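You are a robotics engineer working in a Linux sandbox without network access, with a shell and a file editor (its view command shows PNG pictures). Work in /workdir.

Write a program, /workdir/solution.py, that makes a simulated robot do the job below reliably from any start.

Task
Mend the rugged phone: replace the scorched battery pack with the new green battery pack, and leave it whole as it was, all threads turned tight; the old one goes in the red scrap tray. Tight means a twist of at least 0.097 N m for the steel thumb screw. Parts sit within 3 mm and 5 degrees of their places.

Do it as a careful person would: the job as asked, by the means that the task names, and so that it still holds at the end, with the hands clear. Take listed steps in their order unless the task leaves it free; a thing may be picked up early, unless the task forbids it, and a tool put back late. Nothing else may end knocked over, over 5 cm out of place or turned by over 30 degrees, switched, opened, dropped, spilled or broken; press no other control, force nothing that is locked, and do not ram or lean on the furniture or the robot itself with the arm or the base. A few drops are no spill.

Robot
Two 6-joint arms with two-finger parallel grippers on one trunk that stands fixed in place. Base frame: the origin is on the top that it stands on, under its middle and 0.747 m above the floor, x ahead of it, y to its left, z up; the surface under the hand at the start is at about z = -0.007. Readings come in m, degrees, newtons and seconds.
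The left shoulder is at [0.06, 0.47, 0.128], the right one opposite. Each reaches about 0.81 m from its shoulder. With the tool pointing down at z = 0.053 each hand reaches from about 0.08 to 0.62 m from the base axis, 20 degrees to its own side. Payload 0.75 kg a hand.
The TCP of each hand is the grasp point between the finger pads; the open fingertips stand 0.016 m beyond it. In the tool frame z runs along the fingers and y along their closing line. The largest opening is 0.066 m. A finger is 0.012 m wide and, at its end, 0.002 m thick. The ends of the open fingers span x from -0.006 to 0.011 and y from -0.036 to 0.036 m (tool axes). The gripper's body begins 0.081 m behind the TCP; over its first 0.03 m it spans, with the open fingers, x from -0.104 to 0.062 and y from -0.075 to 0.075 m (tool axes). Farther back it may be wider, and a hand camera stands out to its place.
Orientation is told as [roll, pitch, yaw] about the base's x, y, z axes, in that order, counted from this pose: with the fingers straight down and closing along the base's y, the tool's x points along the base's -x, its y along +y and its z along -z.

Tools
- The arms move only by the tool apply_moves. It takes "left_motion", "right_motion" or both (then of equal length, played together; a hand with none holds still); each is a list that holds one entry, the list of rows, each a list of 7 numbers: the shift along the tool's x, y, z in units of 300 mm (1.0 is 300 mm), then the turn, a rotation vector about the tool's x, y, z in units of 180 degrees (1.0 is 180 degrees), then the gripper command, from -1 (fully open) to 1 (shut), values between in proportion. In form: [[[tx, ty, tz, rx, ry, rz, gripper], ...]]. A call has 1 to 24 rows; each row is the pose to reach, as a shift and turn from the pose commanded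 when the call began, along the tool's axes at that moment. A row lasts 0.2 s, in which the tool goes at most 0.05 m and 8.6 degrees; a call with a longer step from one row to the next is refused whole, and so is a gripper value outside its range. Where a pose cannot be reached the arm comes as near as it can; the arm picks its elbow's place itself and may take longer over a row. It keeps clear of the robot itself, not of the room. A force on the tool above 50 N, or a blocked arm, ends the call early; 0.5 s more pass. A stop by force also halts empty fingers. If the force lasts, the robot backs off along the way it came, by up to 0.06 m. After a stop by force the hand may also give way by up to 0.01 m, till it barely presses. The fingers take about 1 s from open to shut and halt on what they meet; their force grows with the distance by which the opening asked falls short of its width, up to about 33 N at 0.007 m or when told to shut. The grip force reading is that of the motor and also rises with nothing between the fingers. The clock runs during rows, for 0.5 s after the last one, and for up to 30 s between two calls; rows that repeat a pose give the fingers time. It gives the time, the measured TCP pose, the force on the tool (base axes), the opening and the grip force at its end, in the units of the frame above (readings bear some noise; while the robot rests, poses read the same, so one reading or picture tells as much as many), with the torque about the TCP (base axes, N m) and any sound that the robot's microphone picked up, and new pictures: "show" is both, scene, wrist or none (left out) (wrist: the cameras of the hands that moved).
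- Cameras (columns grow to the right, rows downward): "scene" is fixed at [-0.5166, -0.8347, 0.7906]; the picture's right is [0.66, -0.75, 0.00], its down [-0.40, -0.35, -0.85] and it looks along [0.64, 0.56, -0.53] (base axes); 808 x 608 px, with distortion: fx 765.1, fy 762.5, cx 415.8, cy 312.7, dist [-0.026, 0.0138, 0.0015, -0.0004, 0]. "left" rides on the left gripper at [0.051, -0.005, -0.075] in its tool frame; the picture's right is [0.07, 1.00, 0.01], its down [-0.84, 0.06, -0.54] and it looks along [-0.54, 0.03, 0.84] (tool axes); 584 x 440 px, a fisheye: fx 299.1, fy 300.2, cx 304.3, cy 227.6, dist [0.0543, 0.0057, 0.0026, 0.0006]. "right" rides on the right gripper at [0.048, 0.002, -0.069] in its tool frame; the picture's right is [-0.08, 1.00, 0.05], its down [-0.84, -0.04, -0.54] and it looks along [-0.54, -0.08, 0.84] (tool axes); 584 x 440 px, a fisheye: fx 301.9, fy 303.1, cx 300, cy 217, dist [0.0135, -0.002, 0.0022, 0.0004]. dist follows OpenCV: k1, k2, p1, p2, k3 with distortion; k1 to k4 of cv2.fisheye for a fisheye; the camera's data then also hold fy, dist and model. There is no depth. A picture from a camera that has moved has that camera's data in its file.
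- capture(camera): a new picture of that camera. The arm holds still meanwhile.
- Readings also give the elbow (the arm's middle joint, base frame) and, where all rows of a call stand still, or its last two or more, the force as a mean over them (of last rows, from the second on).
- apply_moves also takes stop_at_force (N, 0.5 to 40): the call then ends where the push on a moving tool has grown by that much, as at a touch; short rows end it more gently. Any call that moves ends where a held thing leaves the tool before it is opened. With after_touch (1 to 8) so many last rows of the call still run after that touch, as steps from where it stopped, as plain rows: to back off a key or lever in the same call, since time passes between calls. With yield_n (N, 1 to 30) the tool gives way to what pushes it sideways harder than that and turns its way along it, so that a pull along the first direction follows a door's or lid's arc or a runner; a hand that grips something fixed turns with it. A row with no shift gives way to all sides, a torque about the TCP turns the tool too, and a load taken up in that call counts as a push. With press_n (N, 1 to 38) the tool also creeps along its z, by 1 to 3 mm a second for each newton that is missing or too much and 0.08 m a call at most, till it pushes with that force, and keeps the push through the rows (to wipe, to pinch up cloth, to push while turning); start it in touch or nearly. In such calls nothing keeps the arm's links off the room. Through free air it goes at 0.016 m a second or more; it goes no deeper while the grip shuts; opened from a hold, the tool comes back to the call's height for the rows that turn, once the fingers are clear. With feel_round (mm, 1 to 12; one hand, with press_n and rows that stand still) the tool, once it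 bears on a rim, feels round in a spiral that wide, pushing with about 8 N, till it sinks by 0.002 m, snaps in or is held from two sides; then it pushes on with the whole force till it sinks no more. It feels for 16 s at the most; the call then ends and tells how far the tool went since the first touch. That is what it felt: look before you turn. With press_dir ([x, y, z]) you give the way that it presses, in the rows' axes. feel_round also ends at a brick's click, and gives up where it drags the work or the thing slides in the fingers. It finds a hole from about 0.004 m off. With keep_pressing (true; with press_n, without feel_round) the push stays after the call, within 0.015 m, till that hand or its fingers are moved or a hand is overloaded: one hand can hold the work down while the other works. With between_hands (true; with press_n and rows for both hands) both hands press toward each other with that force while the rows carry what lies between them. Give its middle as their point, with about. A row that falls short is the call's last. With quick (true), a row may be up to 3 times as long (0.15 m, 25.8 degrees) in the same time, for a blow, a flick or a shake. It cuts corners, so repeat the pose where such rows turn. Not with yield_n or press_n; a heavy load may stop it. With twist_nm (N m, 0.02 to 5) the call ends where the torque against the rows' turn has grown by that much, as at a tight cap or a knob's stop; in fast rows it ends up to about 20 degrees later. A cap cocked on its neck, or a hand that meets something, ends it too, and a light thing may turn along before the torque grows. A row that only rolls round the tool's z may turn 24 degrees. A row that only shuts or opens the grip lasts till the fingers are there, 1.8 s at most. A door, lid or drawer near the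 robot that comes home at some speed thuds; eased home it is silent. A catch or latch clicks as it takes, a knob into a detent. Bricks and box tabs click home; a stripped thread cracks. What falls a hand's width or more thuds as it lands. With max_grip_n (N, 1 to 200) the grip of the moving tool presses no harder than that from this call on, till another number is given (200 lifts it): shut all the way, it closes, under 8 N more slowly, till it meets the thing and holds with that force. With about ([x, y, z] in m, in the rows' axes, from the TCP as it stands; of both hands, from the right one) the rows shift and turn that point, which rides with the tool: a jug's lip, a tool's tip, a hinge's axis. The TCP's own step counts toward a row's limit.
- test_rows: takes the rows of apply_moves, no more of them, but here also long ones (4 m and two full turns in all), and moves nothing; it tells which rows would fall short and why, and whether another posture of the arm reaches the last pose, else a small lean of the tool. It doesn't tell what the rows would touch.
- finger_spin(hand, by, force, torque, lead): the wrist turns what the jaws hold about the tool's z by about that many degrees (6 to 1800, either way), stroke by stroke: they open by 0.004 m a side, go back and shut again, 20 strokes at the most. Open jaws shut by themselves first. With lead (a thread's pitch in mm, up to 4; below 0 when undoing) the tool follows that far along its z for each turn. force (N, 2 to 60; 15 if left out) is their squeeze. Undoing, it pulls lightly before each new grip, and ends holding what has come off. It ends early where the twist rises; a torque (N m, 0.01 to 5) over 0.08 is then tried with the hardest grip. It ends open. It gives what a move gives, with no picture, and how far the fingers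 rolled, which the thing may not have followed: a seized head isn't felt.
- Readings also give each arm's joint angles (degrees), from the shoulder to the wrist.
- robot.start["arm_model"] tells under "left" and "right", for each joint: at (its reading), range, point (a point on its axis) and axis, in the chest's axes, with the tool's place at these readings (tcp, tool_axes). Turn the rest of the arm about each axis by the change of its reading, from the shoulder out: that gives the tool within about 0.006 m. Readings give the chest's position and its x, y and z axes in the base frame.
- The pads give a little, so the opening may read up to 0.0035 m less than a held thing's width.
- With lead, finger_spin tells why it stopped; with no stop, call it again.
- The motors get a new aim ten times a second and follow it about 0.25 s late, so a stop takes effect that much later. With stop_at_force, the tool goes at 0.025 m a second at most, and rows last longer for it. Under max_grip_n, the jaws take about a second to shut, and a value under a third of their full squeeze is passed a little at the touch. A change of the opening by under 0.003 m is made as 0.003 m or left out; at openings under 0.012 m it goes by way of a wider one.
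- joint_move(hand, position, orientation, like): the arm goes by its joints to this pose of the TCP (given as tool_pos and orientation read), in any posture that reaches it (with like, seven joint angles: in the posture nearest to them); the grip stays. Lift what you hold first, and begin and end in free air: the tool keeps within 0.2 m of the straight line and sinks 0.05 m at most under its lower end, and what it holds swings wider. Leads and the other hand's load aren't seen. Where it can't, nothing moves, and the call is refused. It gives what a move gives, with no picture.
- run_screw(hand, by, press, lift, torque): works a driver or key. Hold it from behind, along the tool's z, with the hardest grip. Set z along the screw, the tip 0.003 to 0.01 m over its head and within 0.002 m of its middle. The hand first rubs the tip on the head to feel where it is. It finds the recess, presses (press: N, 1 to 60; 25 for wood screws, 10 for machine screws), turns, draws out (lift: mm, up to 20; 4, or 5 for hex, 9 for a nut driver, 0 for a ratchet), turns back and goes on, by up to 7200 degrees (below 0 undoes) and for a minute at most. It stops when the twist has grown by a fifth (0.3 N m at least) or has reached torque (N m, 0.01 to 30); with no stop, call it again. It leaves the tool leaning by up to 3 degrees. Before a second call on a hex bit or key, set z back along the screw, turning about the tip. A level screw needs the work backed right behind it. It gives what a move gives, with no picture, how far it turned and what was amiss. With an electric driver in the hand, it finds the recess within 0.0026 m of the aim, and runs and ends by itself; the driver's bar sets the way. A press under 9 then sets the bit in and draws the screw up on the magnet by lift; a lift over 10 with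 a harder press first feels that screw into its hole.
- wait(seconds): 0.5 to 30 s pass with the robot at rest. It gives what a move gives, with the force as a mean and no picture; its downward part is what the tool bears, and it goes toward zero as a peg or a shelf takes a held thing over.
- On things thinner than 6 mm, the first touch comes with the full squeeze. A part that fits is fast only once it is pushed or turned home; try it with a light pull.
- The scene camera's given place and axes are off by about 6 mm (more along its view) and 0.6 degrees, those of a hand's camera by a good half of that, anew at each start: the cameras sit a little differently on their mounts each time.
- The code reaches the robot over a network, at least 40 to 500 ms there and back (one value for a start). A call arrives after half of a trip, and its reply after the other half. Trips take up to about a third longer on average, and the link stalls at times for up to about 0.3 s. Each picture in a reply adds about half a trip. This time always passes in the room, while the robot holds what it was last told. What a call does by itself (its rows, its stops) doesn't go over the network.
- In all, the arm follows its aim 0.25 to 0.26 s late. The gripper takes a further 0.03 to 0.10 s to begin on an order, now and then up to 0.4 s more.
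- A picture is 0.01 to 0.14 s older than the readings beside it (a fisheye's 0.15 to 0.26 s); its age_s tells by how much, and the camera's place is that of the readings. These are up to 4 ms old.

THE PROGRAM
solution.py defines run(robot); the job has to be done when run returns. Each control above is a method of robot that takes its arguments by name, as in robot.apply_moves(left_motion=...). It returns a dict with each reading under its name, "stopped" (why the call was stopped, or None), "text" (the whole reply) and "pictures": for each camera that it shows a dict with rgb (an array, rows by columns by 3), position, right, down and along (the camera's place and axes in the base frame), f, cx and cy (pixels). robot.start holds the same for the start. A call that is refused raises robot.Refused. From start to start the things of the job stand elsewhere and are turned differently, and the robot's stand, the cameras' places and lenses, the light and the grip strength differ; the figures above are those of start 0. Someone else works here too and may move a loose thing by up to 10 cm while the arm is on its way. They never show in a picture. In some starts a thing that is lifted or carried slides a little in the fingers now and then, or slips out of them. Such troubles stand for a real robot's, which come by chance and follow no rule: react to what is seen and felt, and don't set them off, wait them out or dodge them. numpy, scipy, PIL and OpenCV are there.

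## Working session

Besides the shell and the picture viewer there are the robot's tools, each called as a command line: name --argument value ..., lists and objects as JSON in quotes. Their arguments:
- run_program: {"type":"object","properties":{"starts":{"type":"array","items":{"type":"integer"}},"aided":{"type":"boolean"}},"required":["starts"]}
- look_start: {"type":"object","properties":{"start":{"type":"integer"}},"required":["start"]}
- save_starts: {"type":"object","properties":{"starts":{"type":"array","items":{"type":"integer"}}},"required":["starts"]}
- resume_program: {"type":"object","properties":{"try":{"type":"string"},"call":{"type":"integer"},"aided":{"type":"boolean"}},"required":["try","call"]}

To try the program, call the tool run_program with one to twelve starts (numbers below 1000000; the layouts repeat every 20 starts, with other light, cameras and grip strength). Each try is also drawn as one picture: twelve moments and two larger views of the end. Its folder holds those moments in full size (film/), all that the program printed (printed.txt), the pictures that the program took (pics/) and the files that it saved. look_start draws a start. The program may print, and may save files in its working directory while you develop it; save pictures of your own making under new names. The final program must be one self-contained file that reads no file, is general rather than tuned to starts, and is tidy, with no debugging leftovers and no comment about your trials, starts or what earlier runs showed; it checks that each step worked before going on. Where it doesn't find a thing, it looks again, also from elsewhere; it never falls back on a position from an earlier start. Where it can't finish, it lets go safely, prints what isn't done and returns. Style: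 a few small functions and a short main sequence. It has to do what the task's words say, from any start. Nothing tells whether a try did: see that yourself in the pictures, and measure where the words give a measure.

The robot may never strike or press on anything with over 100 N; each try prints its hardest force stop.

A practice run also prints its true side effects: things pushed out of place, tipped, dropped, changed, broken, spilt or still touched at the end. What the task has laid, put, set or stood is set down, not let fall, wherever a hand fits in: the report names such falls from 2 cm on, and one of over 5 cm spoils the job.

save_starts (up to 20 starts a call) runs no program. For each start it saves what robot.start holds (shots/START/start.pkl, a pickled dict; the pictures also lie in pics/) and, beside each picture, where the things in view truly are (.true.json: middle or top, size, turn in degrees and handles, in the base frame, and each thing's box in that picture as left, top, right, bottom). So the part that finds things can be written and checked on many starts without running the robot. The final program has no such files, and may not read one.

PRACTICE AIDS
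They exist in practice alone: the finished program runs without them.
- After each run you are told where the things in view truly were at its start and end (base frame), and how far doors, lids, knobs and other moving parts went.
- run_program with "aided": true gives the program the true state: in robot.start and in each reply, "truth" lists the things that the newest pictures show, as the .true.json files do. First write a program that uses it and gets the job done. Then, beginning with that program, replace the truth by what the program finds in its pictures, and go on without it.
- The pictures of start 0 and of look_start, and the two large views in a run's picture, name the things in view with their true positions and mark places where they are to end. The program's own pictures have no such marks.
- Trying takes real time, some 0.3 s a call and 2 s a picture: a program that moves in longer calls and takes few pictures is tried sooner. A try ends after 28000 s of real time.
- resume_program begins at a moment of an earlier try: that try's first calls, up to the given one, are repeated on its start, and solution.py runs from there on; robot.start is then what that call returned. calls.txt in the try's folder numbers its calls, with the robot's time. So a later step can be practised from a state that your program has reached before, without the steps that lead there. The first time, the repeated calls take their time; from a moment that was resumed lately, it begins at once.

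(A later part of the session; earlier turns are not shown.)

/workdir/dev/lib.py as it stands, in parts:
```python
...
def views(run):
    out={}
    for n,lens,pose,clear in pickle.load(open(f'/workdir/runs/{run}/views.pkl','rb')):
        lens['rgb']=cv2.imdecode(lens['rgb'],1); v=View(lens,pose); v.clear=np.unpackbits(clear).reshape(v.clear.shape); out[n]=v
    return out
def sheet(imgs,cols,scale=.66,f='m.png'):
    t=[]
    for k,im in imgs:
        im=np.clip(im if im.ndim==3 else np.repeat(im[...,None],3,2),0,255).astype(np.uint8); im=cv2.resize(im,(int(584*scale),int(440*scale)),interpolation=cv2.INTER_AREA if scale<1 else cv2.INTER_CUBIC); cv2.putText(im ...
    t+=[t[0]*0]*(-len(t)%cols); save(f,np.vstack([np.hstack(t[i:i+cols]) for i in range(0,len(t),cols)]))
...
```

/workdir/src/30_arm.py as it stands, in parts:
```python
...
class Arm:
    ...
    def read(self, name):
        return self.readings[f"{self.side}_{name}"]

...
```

```bash
cd /workdir && sed -n 1,420p src/40_job.py
```

```text
# ---------------------------------------------------------------- finding things

class Bench:
    """The two arms and what is known of the things on the table."""

    def __init__(self, robot):
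        readings = dict(robot.start)
        self.left, self.right = self.arms = [Arm(robot, side, readings) for side in ("left", "right")]
        self.cover = Part("cover", (128, 58, 11), "yellow", warmth,
                          stripes=np.arange(-3, 4) * 9.35, bite=7, proud=11, entry=8)
        self.new = Part("new pack", (75.6, 47.7, 12), "green", greenness, bite=5, proud=8, entry=4)
        self.old = Part("scorched pack", (75.6, 47.7, 12), "brown", brownness, bite=5, proud=8)
        self.tray = Part("scrap tray", (136, 95, 28), "red")
        self.troubles = (Trouble, robot.Refused)
        self.table, self.phone = -0.005, None


def nearest(bench, pose):
    return min(bench.arms, key=lambda arm: arm.distance(pose))


def go(bench, arm, goal):
    """Bring a hand to a pose, over the things on the table and with the other arm out of the way."""
    for mover, pose in [(other, other.rest) for other in bench.arms if other is not arm] + [(arm, goal)]:
        if mover is arm or not within(mover.pose(), pose, spread(30, 20)):
            mover.travel(pose, bench.table + (0.05 if mover.load else 0.075))


def look_from(bench, arm, pose):
    go(bench, arm, arm.drawn_in(pose))
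    return arm.look()


def lookout(arm, x, y):
    return level(x, y * arm.sign, arm.rest[2, 3], yaw_of(arm.rest))


def search(bench, part, height, arms):
    """Look over the table from one place after another till the part shows."""
    yaw = 90 * DEG if part.pose is None else yaw_of(part.pose)
    guess = level(z=bench.table + height, yaw=yaw)
    for x, ys in ((0.25, (0.25, 0.13, 0.36, 0.03)), (0.15, (0.07, 0.2)), (0.28, (0.46,))):
        for arm in arms:
            if any(part.see(look_from(bench, arm, lookout(arm, x, y)), guess, WORK_AREA) for y in ys):
                return
    raise Trouble(f"the {part.name} is nowhere to be seen")


def see_near(bench, part, view, guess):
    """Look for a part from close by, where its label can be read too."""
    found = part.see(view, guess)
    if found and part is bench.new:
        part.pose = label_forward(view, part.pose, part.scale)
    return found


def locate(bench, part):
    """Look at a part from right above it; follow it or search for it if it has moved."""
    for _ in range(5):
        arm, before = nearest(bench, part.pose), part.pose
        facing = min(flat(before), flat(before) @ level(yaw=np.pi),
                     key=lambda pose: abs(wrap(yaw_of(pose) - yaw_of(arm.rest) * 1.2)))
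        view = look_from(bench, arm, facing @ level(-0.015, 0, 0.1))
        if not see_near(bench, part, view, before):
            search(bench, part, part.size[2], sorted(bench.arms, key=lambda other: other is not arm))
        elif norm((part.pose - before)[:2, 3]) < 0.03:
            return view
    raise Trouble(f"the {part.name} cannot be made out")


def fit_joints(bench, sights):
    """Joint errors and the cover's pose and size from (arm, joints, cover before the camera) sights."""
    def misfit(guess):
        cover, scale, zeros = level(*guess[:4]), guess[4], dict(zip(bench.arms, guess[5:].reshape(2, 6)))
        misses = [six_of(inv(cover) @ arm.chain(joints + zeros[arm])[0] @ arm.eye
                         @ frame(seen[:3, :3], seen[:3, 3] * scale)) / spread(0.8, 0.25)
                  for arm, joints, seen in sights]
        usual = np.tile([0.8, 0.3, 0.4, 2, 1.5, 2], 2) * DEG
        return np.r_[np.ravel(misses), guess[5:] / usual, (scale - 1) / 0.05]

    cover = bench.cover
    start = np.r_[cover.pose[:3, 3], yaw_of(cover.pose), cover.scale, bench.left.zero, bench.right.zero]
    best = least_squares(misfit, start, loss="soft_l1", f_scale=2).x
    cover.pose, (bench.left.zero, bench.right.zero) = level(*best[:4]), best[5:].reshape(2, 6)
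    cover.scale = bench.new.scale = bench.old.scale = best[4]
    note("cal", cover.pose, cover.scale, bench.left.zero / DEG, bench.right.zero / DEG, np.std(misfit(best)))


def calibrate(bench):
    """Look at the cover with both hands from several sides, to learn where the hands truly are."""
    cover, sights = bench.cover, []
    for arm in sorted(bench.arms, key=lambda arm: arm.distance(cover.pose)):
        count = len(sights)
        for x, y, z, turn in ((0, 0, 0.13, 0), (0, -0.03, 0.1, 20), (0, 0.03, 0.1, -20),
                              (0, 0, 0.04, 0), (-0.05, 0, 0.045, 0)):
            middle = level(*cover.pose[:3, 3], arm.bearing(cover.pose) - 10 * DEG * arm.sign)
            view = look_from(bench, arm, middle @ level(x, y, z, turn * DEG))
            if cover.see(view, cover.pose):
                seen = inv(view.pose) @ cover.pose
                sights.append((arm, arm.joints(), frame(seen[:3, :3], seen[:3, 3] / cover.scale)))
                fit_joints(bench, sights)
        if len(sights) < count + 2:
            raise Trouble(f"the {arm.side} hand does not see the cover well enough")
    bench.phone = above(cover.pose, -cover.size[2])
    bench.table = bench.phone[2, 3] - 0.022 * cover.scale


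def measure_phone(bench, view, tilt):
    edges = scaled(PHONE_EDGES, bench.cover.scale)
    return fit_edges([(view, warmth(view.rgb), edges)], bench.phone, spread(5, (tilt, tilt, 2)), 5 * MM)


def see_phone(bench, view):
    pose, share = measure_phone(bench, view, 0.5)
    note("phone", pose, share)
    if share < 0.5:
        raise Trouble("the phone is not in its place")
    bench.phone = pose


def learn_marks(bench, arm, hover):
    """Edges of the phone and its holder, by which a hand at this pose over it can steer when loaded."""
    for height in (0.035, 0):
        see_phone(bench, look_from(bench, arm, above(flat(bench.phone) @ hover, height)))
    arm.settle(flat(bench.phone) @ hover, MM)
    view = arm.look()
    see_phone(bench, view)
    points = (grid(-0.085, 0.11, -0.06, 0.06, 0.3 * MM) - [0, 0, 0.004]) * bench.cover.scale
    return [(tone, learn_edges(view, tone(view.rgb), bench.phone, points)) for tone in (brightness, warmth)]


def ways(bench, part, pose, reach=REACH):
    """The (arm, turn) pairs with which a hand has room to hold the part at this pose, best first."""
    def roomy(arm, hand):
        body = carry(hand, [(0.105, 0, 0), (-0.08, 0, 0), (0, 0.08, 0), (0, -0.08, 0)])
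        at_leaflet = hand[0, 0] > 0.8 and hand[0, 3] > bench.phone[0, 3] - 0.01
        at_pole = norm(body[:, :2], axis=1).min() < 0.045
        return arm.distance(hand) < reach and abs(arm.swivel(hand)) < 160 * DEG and not (at_leaflet or at_pole)

    pairs = [(arm, turn) for arm in bench.arms for turn in (0, np.pi) if roomy(arm, part.grasp(pose, turn))]
    return sorted(pairs, key=lambda way: (way[0].distance(pose), abs(way[0].swivel(part.grasp(pose, way[1])))))


def free_place(bench, arm, part, wish, yaws, suits):
    """A pose for the part on bare table, as near to the wished point as suits."""
    step = 4 * MM
    points = grid(0, 0.44, wish[1] - 0.3, wish[1] + 0.3, step) + [0, 0, bench.table]
    bare = np.any([bare_table(look_from(bench, arm, lookout(arm, 0.2, y)), points) for y in (0.26, 0.14, 0.02)], 0)
    bare &= points[..., 0] < bench.phone[0, 3] + 0.05
    half = np.array([part.size[0] / 2 + 0.012, WIDE / 2 + 0.018])
    footprints = [np.float32(np.all(patch(norm(half), step, yaw) < half, -1)) for yaw in yaws]
    clutter = np.array([1 - cv2.filter2D(np.float32(bare), -1, footprint / footprint.sum(),
                                         borderType=cv2.BORDER_CONSTANT) for footprint in footprints])
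    cost = 10 * clutter + norm(points[..., :2] - wish, axis=-1)
    keep(bare)
    for index in sorted(zip(*np.nonzero(clutter < 0.04)), key=lambda index: cost[index]):
        place = level(*points[index[1:]] + [0, 0, part.size[2]], yaws[index[0]])
        if suits(place):
            note("place", part.name, place, clutter[index])
            return place
    raise Trouble(f"there is no free place for the {part.name}")


# ---------------------------------------------------------------- handling parts

def pick(bench, arm, part, turn):
    """Take a part across its width, looking at it all the way down, and lift it clear."""
    def grasp():
        before = part.pose
        if not (see_near(bench, part, arm.look(), before) and within(part.pose, before, spread(15, 12))):
            raise Trouble(f"the {part.name} has moved")
        return part.grasp(part.pose if tilt_of(part.pose) > 4 * DEG else flat(part.pose), turn)

    go(bench, arm, above(part.grasp(flat(part.pose), turn), 0.04))
    arm.jaws(part.size[1] + 0.01)
    arm.glide(grasp() @ level(z=part.bite + 6 * MM), pace=0.008)
    for _ in range(4):
        goal = grasp()
        if within(arm.pose(), goal, spread((1.5, 0.8, 20), (3, 3, 1.5))):
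            break
        arm.settle(goal @ level(z=part.bite + 4 * MM))
    if arm.lower(goal) > 1.5 * MM:
        arm.jaws(part.size[1] + 3 * MM)
        arm.lower(goal)
    goal = grasp()
    note("grasp", inv(goal) @ arm.pose())
    if not within(arm.pose(), above(goal, -1.5 * MM), spread((6, 5, 4), 6)):
        raise Trouble(f"the fingers did not get round the {part.name}")
    if abs(arm.jaws(0) + 2 * MM - part.size[1]) > 4 * MM:
        raise Trouble(f"the fingers did not get hold of the {part.name}")
    arm.load, arm.hold, arm.source = part, inv(part.grasp(np.eye(4), turn)), flat(part.pose)
    lift(bench, arm)
    truth("picked")


def lift(bench, arm):
    """Raise the held part a little. If the phone hangs on it, set it back and undo the screws more."""
    def phone_heights():
        phone, _ = measure_phone(bench, check_hold(arm), 3)
        return carry(phone, [(SCREW_X, 0, 0), (-SCREW_X, 0, 0)])[:, 2]

    start, part = arm.pose(), arm.load
    before = phone_heights() if is_on_phone(bench, part) else None
    for height in (6.5, 7.5, 8.5):
        if (arm.pose() - start)[2, 3] < 7 * MM:
            arm.nudge(start, max(height * MM - (arm.pose() - start)[2, 3], 1.5 * MM))
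    if before is not None:
        rise = phone_heights() - before
        note("lift", (arm.pose() - start)[2, 3], rise / MM)
        if rise.max() > 1.7 * MM:
            arm.lower(start)
            release(arm)
            for end in (-1, 1) if part is bench.cover else ():
                undo_screw(bench, end, 3)
            raise Trouble(f"the phone still hung on the {part.name}")
    arm.glide(above(start, 0.012), pace=3 * MM)


def is_on_phone(bench, part):
    return within(flat(part.pose), bench.phone, spread((110, 60, 60), 360))


def check_hold(arm):
    """Look how the part lies in the fingers now. Gives the view, with the part masked."""
    view, hand, part = arm.look(), arm.pose(), arm.load
    if arm.read("finger_gap") < part.size[1] - 8 * MM:
        raise Trouble(f"the {part.name} slipped out")
    if part.see(view, hand @ arm.hold) and norm((part.pose - hand)[:3, 3]) < 0.04:
        arm.hold = inv(hand) @ part.pose
    note("hold", arm.hold)
    view.hide(part.corners(hand @ arm.hold))
    return view


def release(arm):
    part = arm.load
    part.pose, arm.load = arm.pose() @ arm.hold, None
    arm.jaws(part.size[1] + 7 * MM)
    arm.glide(above(arm.pose(), 0.035), pace=5 * MM)
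    arm.jaws(WIDE)
    truth("released")


def set_down(bench, arm, place):
    go(bench, arm, above(place, 0.036) @ inv(arm.hold))
    check_hold(arm)
    goal = place @ inv(arm.hold)
    arm.glide(above(goal, 0.015), pace=6 * MM)
    if arm.lower(goal, 3 * MM) > 7 * MM:
        raise Trouble(f"something lies under the {arm.load.name}")
    release(arm)


def insert(bench, arm, marks):
    """Line the held part up over its seat in the phone and lower it; lift it again if it catches."""
    part = arm.load
    hover = part.entry + 4 * MM

    def aim():
        view = check_hold(arm)
        sets = [(view, tone(view.rgb), edges) for tone, edges in marks]
        phone, share = fit_edges(sets, bench.phone, spread(3, (0.5, 0.5, 1)), 3 * MM)
        if share > 0.4:
            bench.phone = phone
        note("aim", inv(part.seat(bench.phone)) @ arm.pose() @ arm.hold, share)
        return part.seat(bench.phone) @ inv(arm.hold)

    go(bench, arm, above(part.seat(bench.phone), hover + 6 * MM) @ inv(arm.hold))
    for _ in range(6):
        for _ in range(8):
            goal = aim()
            if within(arm.pose(), above(goal, hover), spread((0.6, 0.6, 2), (1.5, 1.5, 0.8))):
                break
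            arm.settle(above(goal, hover), tries=3)
        finger_room = max(0, (bench.phone - goal)[2, 3])
        arm.lower(above(goal, finger_room))
        goal = aim()
        truth("lowered")
        if (arm.pose() - goal)[2, 3] < max(0.42 * part.entry, finger_room + MM):
            return release(arm)
        lift(bench, arm)
    raise Trouble(f"the {part.name} does not go into its seat")


def bring_near(bench, part, wanted):
    """One of the wanted ways to take the part; if need be it is first laid where there is one."""
    def fitting(pose, *reach):
        return [way for way in wanted if way in ways(bench, part, pose, *reach)]

    in_the_way = part is not bench.old and is_on_phone(bench, part)
    if in_the_way or not fitting(part.pose):
        if not ways(bench, part, part.pose, REACH + 0.01):
            raise Trouble(f"no hand reaches the {part.name}")
        arm, turn = ways(bench, part, part.pose, REACH + 0.01)[0]
        place = free_place(bench, arm, part, (0.19, 0), np.arange(12) * 30 * DEG, lambda pose: (
            (arm, turn) in ways(bench, part, pose, REACH - 0.02)
            and all(fitting(pose @ level(yaw=slant * DEG), REACH - 0.02) for slant in (-12, 12))))
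        pick(bench, arm, part, turn)
        set_down(bench, arm, place)
        locate(bench, part)
    if not fitting(part.pose):
        raise Trouble(f"the {part.name} does not lie within reach")
    return fitting(part.pose)[0]


def is_seated(bench, part):
    view = locate(bench, part)
    if not within(part.pose, part.seat(bench.phone), spread(12, 12)):
        return False
    view.hide(part.corners(part.pose))
    see_phone(bench, view)
    note("seated?", inv(part.seat(bench.phone)) @ part.pose)
    return within(part.pose, part.seat(bench.phone), spread((2.5, 2.5, 2.2), (1.8, 1.8, 3)))


def let_go(bench):
    """Put back what a hand still holds, open the fingers and raise both hands."""
    for arm in bench.arms:
        if arm.load and arm.jaws(0) > arm.load.size[1] - 8 * MM:
            try:
                set_down(bench, arm, arm.source)
            except bench.troubles:
                arm.lower(above(arm.pose(), bench.table - arm.pose()[2, 3]))
                release(arm)
        if arm.load:
            fallen = flat(arm.pose() @ arm.hold)
            arm.load.pose, arm.load = above(fallen, bench.table + 0.02 - fallen[2, 3]), None
        if arm.opening == 0:
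            arm.jaws(arm.read("finger_gap") + 0.012)
        if arm.pose()[2, 3] < bench.table + 0.07:
            arm.glide(above(arm.pose(), bench.table + 0.075 - arm.pose()[2, 3]), pace=6 * MM)
        arm.jaws(WIDE)


# ---------------------------------------------------------------- screws

SWEEP = 160 * DEG
TWIST = 0.11


def reach_screw(bench, end):
    """Put the nearer hand's open fingers round a screw. Gives the arm and that pose."""
    cover = bench.cover
    arm = nearest(bench, cover.pose @ level(end * SCREW_X))
    offset = level(end * SCREW_X * cover.scale, 0, 3.3 * MM, np.pi * (arm is bench.left))
    for height in (0.045, 0.018):
        if not cover.see(look_from(bench, arm, above(flat(cover.pose) @ offset, height)), cover.pose):
            raise Trouble("the cover cannot be made out")
    head = flat(cover.pose @ offset)
    arm.jaws(0.03)
    arm.settle(above(head, 0.015), MM)
    if arm.lower(head) > 4 * MM:
        raise Trouble("the fingers did not get round the screw")
    return arm, head


def leave_screw(arm):
    arm.glide(above(arm.pose(), 0.04), pace=8 * MM)
    arm.jaws(WIDE)
    truth("left screw")


def grip_screw(arm, head, swivel):
    arm.roll(swivel - arm.swivel(arm.pose()), pace=22 * DEG)
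    arm.settle(level(*head[:3, 3], arm.bearing(head) + swivel), MM, 6)
    if not 0.011 < arm.jaws(0) < 0.021:
        raise Trouble("the fingers did not get hold of the screw")


def stroke(arm, head, sense):
    """One turn of the wrist: sense 1 undoes, -1 does up. Gives the angle up to a stop by twist."""
    start = -SWEEP * (sense + arm.sign) / 2
    grip_screw(arm, head, start)
    turned = np.inf
    if arm.roll(sense * SWEEP, twist_nm=TWIST):
        turned = abs(arm.swivel(arm.pose()) - start)
        arm.roll(sense * 12 * DEG, pace=5 * DEG)
    note("stroke", sense, turned / DEG, inv(head) @ arm.pose(), arm.read("torque")[2], arm.read("finger_gap"))
    arm.jaws(0.03)
    return turned


def wind(arm, head, sense, strokes):
    """Turn a screw stroke by stroke; True if it comes to a stop that holds in a fresh grip too."""
    return any(stroke(arm, head, sense) < np.inf and stroke(arm, head, sense) < 40 * DEG
               for _ in range(strokes))


def undo_screw(bench, end, strokes=17):
    """Turn a screw out of its thread, and to and fro over the thread's start, where it may hang."""
    arm, head = reach_screw(bench, end)
    wind(arm, head, 1, strokes)
    grip_screw(arm, head, -SWEEP * arm.sign / 2)
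    arm.roll(-60 * DEG, twist_nm=TWIST)
    arm.roll(100 * DEG)
    note("freed", arm.read("torque")[2])
    arm.jaws(0.03)
    leave_screw(arm)


def start_screw(bench, end):
    arm, head = reach_screw(bench, end)
    wind(arm, head, -1, 7)
    leave_screw(arm)


def tighten_screw(bench, end):
    arm, head = reach_screw(bench, end)
    if not wind(arm, head, -1, 22):
        raise Trouble("a screw does not get tight")
    leave_screw(arm)


# ---------------------------------------------------------------- the job

def find_things(bench):
    for arm in bench.arms:
        for y in (0.36, 0.28, 0.2):
            go(bench, arm, lookout(arm, 0.21, y))
            if arm.find_own_fingers():
```

```bash
cd /workdir && sed -n '421,$p' src/40_job.py; cat mk.sh n.sh sum.sh; cat dev/hook.py dev/lib.py dev/ed.py
```

```text
                break
    search(bench, bench.cover, 0.033, [bench.right, bench.left])
    calibrate(bench)
    search(bench, bench.new, bench.new.size[2], [bench.left, bench.right])
    search(bench, bench.tray, bench.tray.size[2], [bench.right, bench.left])


def take_cover_off(bench):
    cover = bench.cover
    locate(bench, cover)
    if cover.pose[2, 3] > bench.table + cover.size[2] + 8 * MM:
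        arm, turn = ways(bench, cover, cover.pose, REACH + 0.01)[0]
        wish = bench.phone[:2, 3] + [-0.14, 0.12 * arm.sign]
        place = free_place(bench, arm, cover, wish, [yaw_of(bench.phone)],
                           lambda pose: (arm, turn) in ways(bench, cover, pose, REACH - 0.03))
        pick(bench, arm, cover, turn)
        set_down(bench, arm, place)


def is_scrapped(bench):
    locate(bench, bench.tray)
    locate(bench, bench.old)
    note("scrapped?", inv(bench.tray.pose) @ bench.old.pose)
    return within(flat(bench.old.pose), bench.tray.pose, spread((40, 22, 40), 360))


def scrap_old_pack(bench):
    old, tray = bench.old, bench.tray
    if old.pose is None:
        old.pose = old.seat(bench.phone)
    if is_scrapped(bench):
        return
    arm, turn = bring_near(bench, old, [(nearest(bench, tray.pose), turn) for turn in (0, np.pi)])
    pick(bench, arm, old, turn)
    for _ in range(3):
        before = tray.pose
        go(bench, arm, before @ level(-0.02, 0, 0.025))
        if not tray.see(check_hold(arm), before):
            raise Trouble("the scrap tray has moved")
        if within(tray.pose, before, spread(15, 15)):
            break
    set_down(bench, arm, tray.pose @ level(z=4 * MM + old.size[2] - tray.size[2], yaw=turn))
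    if not is_scrapped(bench):
        raise Trouble("the scorched pack is not in the tray")


def fit(bench, part):
    if is_seated(bench, part):
        return
    arm, turn = bring_near(bench, part, ways(bench, part, part.seat(bench.phone)))
    marks = learn_marks(bench, arm, part.grasp(part.seat(level(z=part.entry + 4 * MM)), turn))
    pick(bench, arm, part, turn)
    insert(bench, arm, marks)
    if not is_seated(bench, part):
        raise Trouble(f"the {part.name} does not sit right")


def put_cover_on(bench):
    if not is_seated(bench, bench.cover):
        take_cover_off(bench)
        fit(bench, bench.new)
        fit(bench, bench.cover)


def check_cover(bench):
    if not is_seated(bench, bench.cover):
        raise Trouble("the cover does not sit right")


STEPS = {"find the things": find_things,
         "undo the right screw": lambda bench: undo_screw(bench, -1),
         "undo the left screw": lambda bench: undo_screw(bench, 1),
         "take the cover off": take_cover_off,
         "put the scorched pack in the tray": scrap_old_pack,
         "fit the new pack": lambda bench: fit(bench, bench.new),
         "put the cover on": put_cover_on,
         "start the right screw": lambda bench: start_screw(bench, -1),
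         "tighten the left screw": lambda bench: tighten_screw(bench, 1),
         "tighten the right screw": lambda bench: tighten_screw(bench, -1),
         "check the cover": check_cover}


def attempt(bench, step, tries=8):
    """Do a step; after trouble let go and begin it anew."""
    for _ in range(tries):
        try:
            step(bench)
            return True
        except bench.troubles as trouble:
            print("Trouble:", trouble)
            note("TROUBLE", trouble)
            truth("trouble")
            let_go(bench)
    return False


def run(robot):
    bench, undone = Bench(robot), list(STEPS)
    bench, undone = resume(robot, bench, undone)
    while undone and attempt(bench, STEPS[undone[0]]):
        undone.pop(0)
        checkpoint(bench, undone)
    go(bench, bench.left, bench.left.rest)
    print("Not done: " + ", ".join(undone) if undone else "The phone is mended.")
#!/bin/sh
# dev build; optional arg: state file under runs/
cd /workdir; (cat src/*.py dev/hook.py; echo "_STATE = '$1'") > solution.py
#!/bin/sh
# n.sh run from to [grep -v pattern]
awk -v a=$2 -v b=$3 '{n=substr($1,2)+0} n>=a && n<=b' /workdir/runs/$1/notes.txt | grep -vE "${4:-zzzz}" | sed 's/steel thumb //; s/yellow battery //; s/ battery pack//; s/rugged //; s/red scrap //' | cut -c1-170
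#!/bin/sh
for r in /workdir/runs/$1_*; do echo "== $(basename $r)"; grep -E "$2" $r/notes.txt | sed 's/steel thumb //; s/yellow battery //; s/ battery pack//; s/rugged //; s/red scrap //; s/; the commanded.*//' | cut -c1-${3:-130}; done


import pickle, os, traceback
np.set_printoptions(precision=2, suppress=True, linewidth=200)
_N = [0]; _F = [None]; _KEEP = []; _TRUTH = {}; _SHOWN = {}; _T = [0]
def _fmt(a):
    if isinstance(a, np.ndarray) and a.shape == (4, 4):
        return '<%.1f %.1f %.1f|%.1f %.1f %.1f>' % (*a[:3, 3] * 1000, *Rotation.from_matrix(a[:3, :3]).as_euler('xyz', degrees=True))
    if isinstance(a, (float, np.floating)): return '%.4g' % a
    return str(a)
def note(*a):
    if _F[0] is None: _F[0] = open('notes.txt', 'w')
    print(f'[{_N[0]}]', *map(_fmt, a), file=_F[0], flush=True)
def keep(v):
    if isinstance(v, View): _KEEP.append((_N[0], {k: (cv2.imencode('.png', x)[1] if k == 'rgb' else x) for k, x in v.lens.items()}, v.pose, np.packbits(v.clear)))
    else: cv2.imwrite(f'bare{_N[0]}.png', np.uint8(v)[::-1, ::-1] * 255)
def truth(tag):
    if not _TRUTH: return
    if tag in ('picked', 'released', 'left screw', 'trouble', 'end'): _R[0].capture(camera=_R[0].last)
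    for n, t in _TRUTH.items():
        if _SHOWN.get(n) != t: note('   TRUE', tag, n, t); _SHOWN[n] = t
_R = [None]; _LOG = []
class Spy:
    def __init__(s, r):
        s._r = r; s.start = r.start; s.Refused = r.Refused; _R[0] = s; s.last = 'right'
    def __getattr__(s, n):
        def f(**kw):
            o = getattr(s._r, n)(**kw); _N[0] += 1
            if 'left_motion' in kw: s.last = 'left'
            if 'right_motion' in kw: s.last = 'right'
            _LOG.append((n, kw, {k: v for k, v in o.items() if k not in ('pictures', 'truth', 'text')}))
            new = {}
            for t in o.get('truth') or []:
                if 'centre' in t and any(k in t['name'] for k in ('pack', 'cover', 'screw', 'tray', 'rugged')): new.setdefault(t['name'], []).append((*t['centre'], t['yaw'], t['tilt']))
            _TRUTH.update(new)
            if n != 'capture':
                ex = [l for l in o['text'].split('\n') if not l.startswith(('left_', 'right_', 'chest', 'time')) and 'joints allow' not in l and 'torque grew' not in l and 'stops so far' not in l]
                F = max(norm(o[h + '_contact_force']) for h in ('left', 'right'))
                if ex or F > 22: note('TEXT', ex, 'F', F)
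            return o
        return f
def checkpoint(bench, undone):
    note('=== next', undone[:1], 't', bench.left.readings['time'])
    parts = {k: {a: b for a, b in vars(v).items() if a in ('pose', 'scale')} for k, v in vars(bench).items() if isinstance(v, Part)}
    rest = {k: v for k, v in vars(bench).items() if not isinstance(v, (Part, Arm)) and k not in ('arms', 'troubles')}
    arms = [{k: v for k, v in vars(a).items() if k not in ('robot', 'readings', 'load')} for a in bench.arms]
    pickle.dump((parts, rest, arms, list(undone), _N[0]), open(f'state{_N[0]}.pkl', 'wb'))
def resume(robot, bench, undone):
    if not _STATE: return bench, undone
    parts, rest, arms, undone, _N[0] = pickle.load(open('/workdir/runs/' + _STATE, 'rb'))
    vars(bench).update(rest)
    for k, v in parts.items(): vars(getattr(bench, k)).update(v)
    for a, v in zip(bench.arms, arms): vars(a).update(v)
    return bench, undone
_run = run
def run(robot):
    spy = Spy(robot)
    if _STATE: spy.start = {**pickle.load(open('/workdir/shots/0/start.pkl', 'rb')), **{k: v for k, v in robot.wait(seconds=0.5).items() if k != 'pictures'}}
    try: _run(spy); truth('end')
    except Exception: note('CRASH', traceback.format_exc()); raise
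    finally: pickle.dump(_KEEP, open('views.pkl', 'wb')); pickle.dump(({**spy.start, 'truth': None}, _LOG), open('log.pkl', 'wb'))
import glob, pickle, sys
for f in sorted(glob.glob('/workdir/src/*.py')): exec(open(f).read())
np.set_printoptions(precision=4, suppress=True, linewidth=200)
def _fmt(a):
    if isinstance(a, np.ndarray) and a.shape == (4, 4):
        return '<%.1f %.1f %.1f|%.1f %.1f %.1f>' % (*a[:3, 3] * 1000, *Rotation.from_matrix(a[:3, :3]).as_euler('xyz', degrees=True))
    if isinstance(a, (float, np.floating)): return '%.4g' % a
    return str(a)
def note(*a): print(*map(_fmt,a))
def keep(*a): pass
def save(f,img): cv2.imwrite('/workdir/pics/'+f,np.clip(img[...,::-1] if img.ndim==3 else img,0,255).astype(np.uint8))
def views(run):
    out={}
    for n,lens,pose,clear in pickle.load(open(f'/workdir/runs/{run}/views.pkl','rb')):
        lens['rgb']=cv2.imdecode(lens['rgb'],1); v=View(lens,pose); v.clear=np.unpackbits(clear).reshape(v.clear.shape); out[n]=v
    return out
def sheet(imgs,cols,scale=.66,f='m.png'):
    t=[]
    for k,im in imgs:
        im=np.clip(im if im.ndim==3 else np.repeat(im[...,None],3,2),0,255).astype(np.uint8); im=cv2.resize(im,(int(584*scale),int(440*scale)),interpolation=cv2.INTER_AREA if scale<1 else cv2.INTER_CUBIC); cv2.putText(im,str(k),(3,14),0,.5,(255,0,255),1); t.append(im)
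    t+=[t[0]*0]*(-len(t)%cols); save(f,np.vstack([np.hstack(t[i:i+cols]) for i in range(0,len(t),cols)]))
class _Rb: start=pickle.load(open('/workdir/shots/0/start.pkl','rb')); Refused=KeyError
import re
def parse_pose(s):
    v=[float(x) for x in re.search(r'<(.*?)>',s).group(1).replace('|',' ').split()]
    return frame(Rotation.from_euler('xyz',v[3:],degrees=True).as_matrix(),np.array(v[:3])*MM)
def notes(run): return [(int(l[1:l.index(']')]),l[l.index(']')+2:].rstrip()) for l in open(f'/workdir/runs/{run}/notes.txt') if l.startswith('[')]
def cal(run):
    l=[l for n,l in notes(run) if l.startswith('cal ')][-1]; return parse_pose(l),float(l.split('>')[1].split()[0])
def crop(v,pose,edges,size=(584,440),img=None,margin=15):
    p=v.project(carry(pose,edges[:,:3])); lo,hi=p.min(0)-margin,p.max(0)+margin; k=min(np.array(size)/(hi-lo))
    im=cv2.warpAffine(v.rgb if img is None else np.repeat(img[...,None],3,2),np.array([[k,0,-k*lo[0]],[0,k,-k*lo[1]]]),size,flags=cv2.INTER_CUBIC)
    for q in (p-lo)*k: cv2.circle(im,tuple(int(round(x)) for x in q),1,(255,0,255),-1)
    return im
import glob
def sub(a,b):
    hits=[p for p in glob.glob('/workdir/src/*.py') if a in open(p).read()]
    assert len(hits)==1 and open(hits[0]).read().count(a)==1,(a,hits)
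    s=open(hits[0]).read(); open(hits[0],'w').write(s.replace(a,b))
def span(a,z,b):
    hits=[p for p in glob.glob('/workdir/src/*.py') if a in open(p).read()]
    assert len(hits)==1 and open(hits[0]).read().count(a)==1,(a,hits)
    s=open(hits[0]).read(); i=s.index(a); j=s.index(z,i+1) if z else len(s); open(hits[0],'w').write(s[:i]+b+s[j:])
```

```bash
cd /workdir && grep -n "===" runs/022_start6/notes.txt; ./n.sh 022_start6 400 500 'lower'
```

```text
27:[42] === next ['undo the right screw'] t 65.2
56:[140] === next ['undo the left screw'] t 286.3
83:[247] === next ['take the cover off'] t 533.1
111:[288] === next ['put the scorched pack in the tray'] t 591.6
141:[331] === next ['fit the new pack'] t 646.3
178:[384] === next ['put the cover on'] t 727.6
298:[539] === next ['start the right screw'] t 930.8
[402] phone <299.2 -13.9 21.4|0.1 -0.1 95.8> 0.947
[407] see cover <160.5 -131.5 8.5|-0.2 -0.2 96.0> score 0.7088 share 0.9829
[409] see cover <160.5 -131.8 8.7|-0.2 -0.2 96.0> score 0.6884 share 0.9828
[415] see cover <160.5 -131.6 8.9|-0.2 -0.3 96.0> score 0.696 share 0.9743
[418] see cover <160.4 -131.6 8.9|-0.1 -0.4 96.0> score 0.6807 share 0.9713
[418] grasp <-0.7 -0.7 0.2|-0.5 0.2 -0.0>
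[422]    TRUE picked cover [(0.16, -0.127, 0.016, -84.0, 0)]
[422]    TRUE picked screw [(0.153, -0.072, 0.019, -90.0, 0), (0.165, -0.184, 0.019, -128.0, 0)]
[425] see cover <299.8 -12.7 48.6|0.7 -0.2 95.7> score 0.6461 share 0.9308
[425] hold <0.6 -0.1 6.8|0.4 -0.6 -0.0>
[425] aim <1.5 -0.9 14.9|0.8 -0.0 -0.1> 0.8992
[429] see cover <299.4 -15.2 45.6|0.5 -0.0 95.7> score 0.6322 share 0.9509
[429] hold <0.4 -0.0 7.1|0.5 -0.4 0.0>
[429] aim <-1.3 0.2 12.3|0.2 0.1 -0.1> 0.9215
[433] see cover <299.1 -14.2 45.2|0.4 -0.5 95.8> score 0.6371 share 0.9621
[433] hold <0.5 -0.1 7.0|0.4 -0.5 -0.0>
[433] aim <-0.2 0.5 12.1|0.1 -0.3 -0.1> 0.9326
[439] see cover <300.2 -13.8 33.9|0.0 0.7 95.9> score 0.605 share 0.9754
[439] hold <0.6 -0.1 6.9|0.3 0.8 -0.0>
[439] aim <0.4 -0.5 1.2|-0.1 1.1 0.2> 0.7059
[443]    TRUE released cover [(0.298, -0.009, 0.03, -83.0, 2)]
[443]    TRUE released screw [(0.293, 0.046, 0.034, -99.0, 0), (0.3, -0.069, 0.035, -123.0, 2)]
[446] see cover <299.2 -13.1 35.5|-0.1 2.4 96.8> score 0.6025 share 0.97
[446] phone <299.5 -14.1 20.9|0.1 -0.2 95.9> 0.9918
[446] seated? <1.1 0.2 2.9|-0.2 2.6 0.9>
[446] TROUBLE the cover does not sit right
[451] see cover <299.2 -13.1 35.3|0.0 2.4 96.8> score 0.6131 share 0.9789
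[451] phone <299.5 -14.3 21.0|0.2 -0.1 95.9> 0.968
[451] seated? <1.2 0.2 2.5|-0.1 2.4 0.9>
[453] see cover <299.1 -13.0 35.3|0.0 2.3 96.8> score 0.6078 share 0.981
[459] place cover <160.0 -134.3 9.1|0.0 0.0 95.9> 0
[463] see cover <299.2 -13.0 35.3|-0.0 2.1 96.7> score 0.6188 share 0.9786
[465] see cover <299.3 -13.1 35.4|-0.1 2.0 96.7> score 0.5948 share 0.9828
[469] see cover <299.2 -12.8 35.5|-0.0 1.9 96.7> score 0.607 share 0.9845
[469] grasp <-0.6 -0.4 0.2|0.1 0.4 0.1>
[471] see cover <299.8 -13.4 35.4|0.0 2.0 96.9> score 0.5931 share 0.9888
[471] hold <0.7 -0.1 7.2|-0.1 1.5 -0.1>
[475] see cover <300.6 -12.8 46.9|0.1 2.0 96.8> score 0.6189 share 0.9554
[475] hold <0.6 0.0 7.4|0.1 1.5 -0.0>
[475] lift 0.01132 [-0.37  0.68]
[477]    TRUE picked new green [(0.299, -0.01, 0.024, -83.0, 0)]
[477]    TRUE picked cover [(0.297, -0.01, 0.043, -83.0, 2)]
[477]    TRUE picked screw [(0.291, 0.046, 0.044, -99.0, 2), (0.299, -0.07, 0.048, -102.0, 2)]
[477]    TRUE picked phone [(0.298, 0.003, 0.014, -84.0, 0)]
[481] see cover <159.5 -133.6 44.1|-0.1 -0.1 95.7> score 0.6691 share 0.933
[481] hold <0.8 -0.0 7.0|-0.1 1.2 -0.1>
[491]    TRUE released cover [(0.159, -0.126, 0.004, -84.0, 0)]
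[491]    TRUE released screw [(0.151, -0.069, 0.011, -100.0, 17), (0.159, -0.186, 0.012, -104.0, 1)]
[494] see new pack <300.2 -14.3 30.4|-0.4 0.1 96.4> score 0.8506 share 1
[494] ink 8.032 -1.418
[494] phone <299.8 -13.4 21.0|0.1 -0.1 95.8> 0.9946
[494] seated? <-0.9 -0.3 0.8|-0.5 0.2 0.6>
[496] see cover <160.4 -130.6 8.3|-0.3 0.3 95.8> score 0.7348 share 0.9831
[498] phone <300.0 -13.4 21.1|0.1 -0.2 95.8> 0.9799
[500] phone <300.0 -13.3 21.2|0.2 -0.2 95.8> 0.9615
```

```bash
cd /workdir && ./n.sh 022_start6 433 443; ./n.sh 022_start6 500 600 'lower|see cover|hold'; python - <<'E'
exec(open('dev/lib.py').read())
V=views('022_start6'); ks=[k for k in V if k in (433,439,446,471,475,481,496)]+[k for k in V if 505<k<545][:5]
sheet([(k,V[k].rgb) for k in ks],3,.8)
E
```

```text
[433] see cover <299.1 -14.2 45.2|0.4 -0.5 95.8> score 0.6371 share 0.9621
[433] hold <0.5 -0.1 7.0|0.4 -0.5 -0.0>
[433] aim <-0.2 0.5 12.1|0.1 -0.3 -0.1> 0.9326
[434]   lower <-0.2 0.4 8.8|0.0 -0.5 -0.1> [0.8, 0.5, 2.0]
[435]   lower <0.6 -0.1 4.5|0.0 -0.5 -0.2> [0.3, -0.6, 1.1]
[436]   lower <0.6 -0.8 1.6|-0.3 -0.7 0.1> [1.1, 1.9, 2.9]
[437]   lower <-0.4 -0.2 1.5|-0.2 -0.4 0.1> [-2.1, -3.1, 5.2]
[438]   lower <0.1 -0.7 0.7|-0.2 -0.4 0.1> [-1.9, -4.0, 5.1]
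[439] see cover <300.2 -13.8 33.9|0.0 0.7 95.9> score 0.605 share 0.9754
[439] hold <0.6 -0.1 6.9|0.3 0.8 -0.0>
[439] aim <0.4 -0.5 1.2|-0.1 1.1 0.2> 0.7059
[439]    TRUE lowered new green [(0.299, -0.01, 0.024, -84.0, 0)]
[439]    TRUE lowered cover [(0.299, -0.01, 0.028, -84.0, 1)]
[439]    TRUE lowered screw [(0.293, 0.046, 0.034, -99.0, 0), (0.301, -0.069, 0.035, -124.0, 1)]
[439]    TRUE lowered phone [(0.297, 0.002, 0.014, -84.0, 0)]
[443]    TRUE released cover [(0.298, -0.009, 0.03, -83.0, 2)]
[443]    TRUE released screw [(0.293, 0.046, 0.034, -99.0, 0), (0.3, -0.069, 0.035, -123.0, 2)]
[500] phone <300.0 -13.3 21.2|0.2 -0.2 95.8> 0.9615
[502] phone <300.1 -13.3 21.5|0.2 -0.2 95.8> 0.9624
[513] grasp <0.2 -0.7 -1.3|-0.1 -0.4 0.1>
[517]    TRUE picked cover [(0.159, -0.126, 0.015, -84.0, 0)]
[517]    TRUE picked screw [(0.152, -0.069, 0.018, -98.0, 0), (0.16, -0.185, 0.023, -103.0, 1)]
[520] aim <-0.8 0.9 17.4|0.1 0.6 -0.0> 0.9245
[524] aim <-0.7 0.4 12.1|0.3 0.2 0.0> 0.9155
[526] aim <-0.2 0.2 12.1|0.3 0.1 -0.0> 0.9142
[532] aim <1.3 -0.9 0.5|0.1 0.4 -0.1> 0.6327
[536]    TRUE released cover [(0.299, -0.008, 0.028, -84.0, 0)]
[536]    TRUE released screw [(0.293, 0.046, 0.034, -99.0, 0), (0.299, -0.068, 0.035, -104.0, 0)]
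[539] phone <299.7 -13.6 21.1|0.4 -0.2 95.9> 0.9833
[539] seated? <1.4 -0.5 0.4|-0.4 0.7 -0.4>
[539] === next ['start the right screw'] t 930.8
[553] TEXT ['stopped in row 2 (right hand): the held thing left the tool; the commanded pose is now the measured one'] F 1.664
[553] TROUBLE stopped in row 2 (right hand): the held thing left the tool; the commanded pose is now the measured one
[554]    TRUE trouble new green [(0.298, -0.011, 0.024, -84.0, 0)]
[554]    TRUE trouble cover [(0.298, -0.011, 0.027, -86.0, 0)]
[554]    TRUE trouble screw [(0.292, 0.045, 0.034, -99.0, 0), (0.295, -0.071, 0.035, -105.0, 10)]
[554]    TRUE trouble phone [(0.297, 0.002, 0.014, -84.0, 0)]
[573]    TRUE trouble cover [(0.298, -0.012, 0.027, -86.0, 0)]
[573]    TRUE trouble screw [(0.292, 0.045, 0.034, -100.0, 0), (0.293, -0.071, 0.035, -103.0, 30)]
[593]    TRUE trouble new green [(0.298, -0.009, 0.024, -84.0, 0)]
[593]    TRUE trouble cover [(0.297, -0.009, 0.027, -84.0, 0)]
[593]    TRUE trouble screw [(0.292, 0.047, 0.034, -100.0, 0), (0.298, -0.068, 0.042, -52.0, 90)]
[593]    TRUE trouble phone [(0.297, 0.003, 0.014, -84.0, 0)]
```

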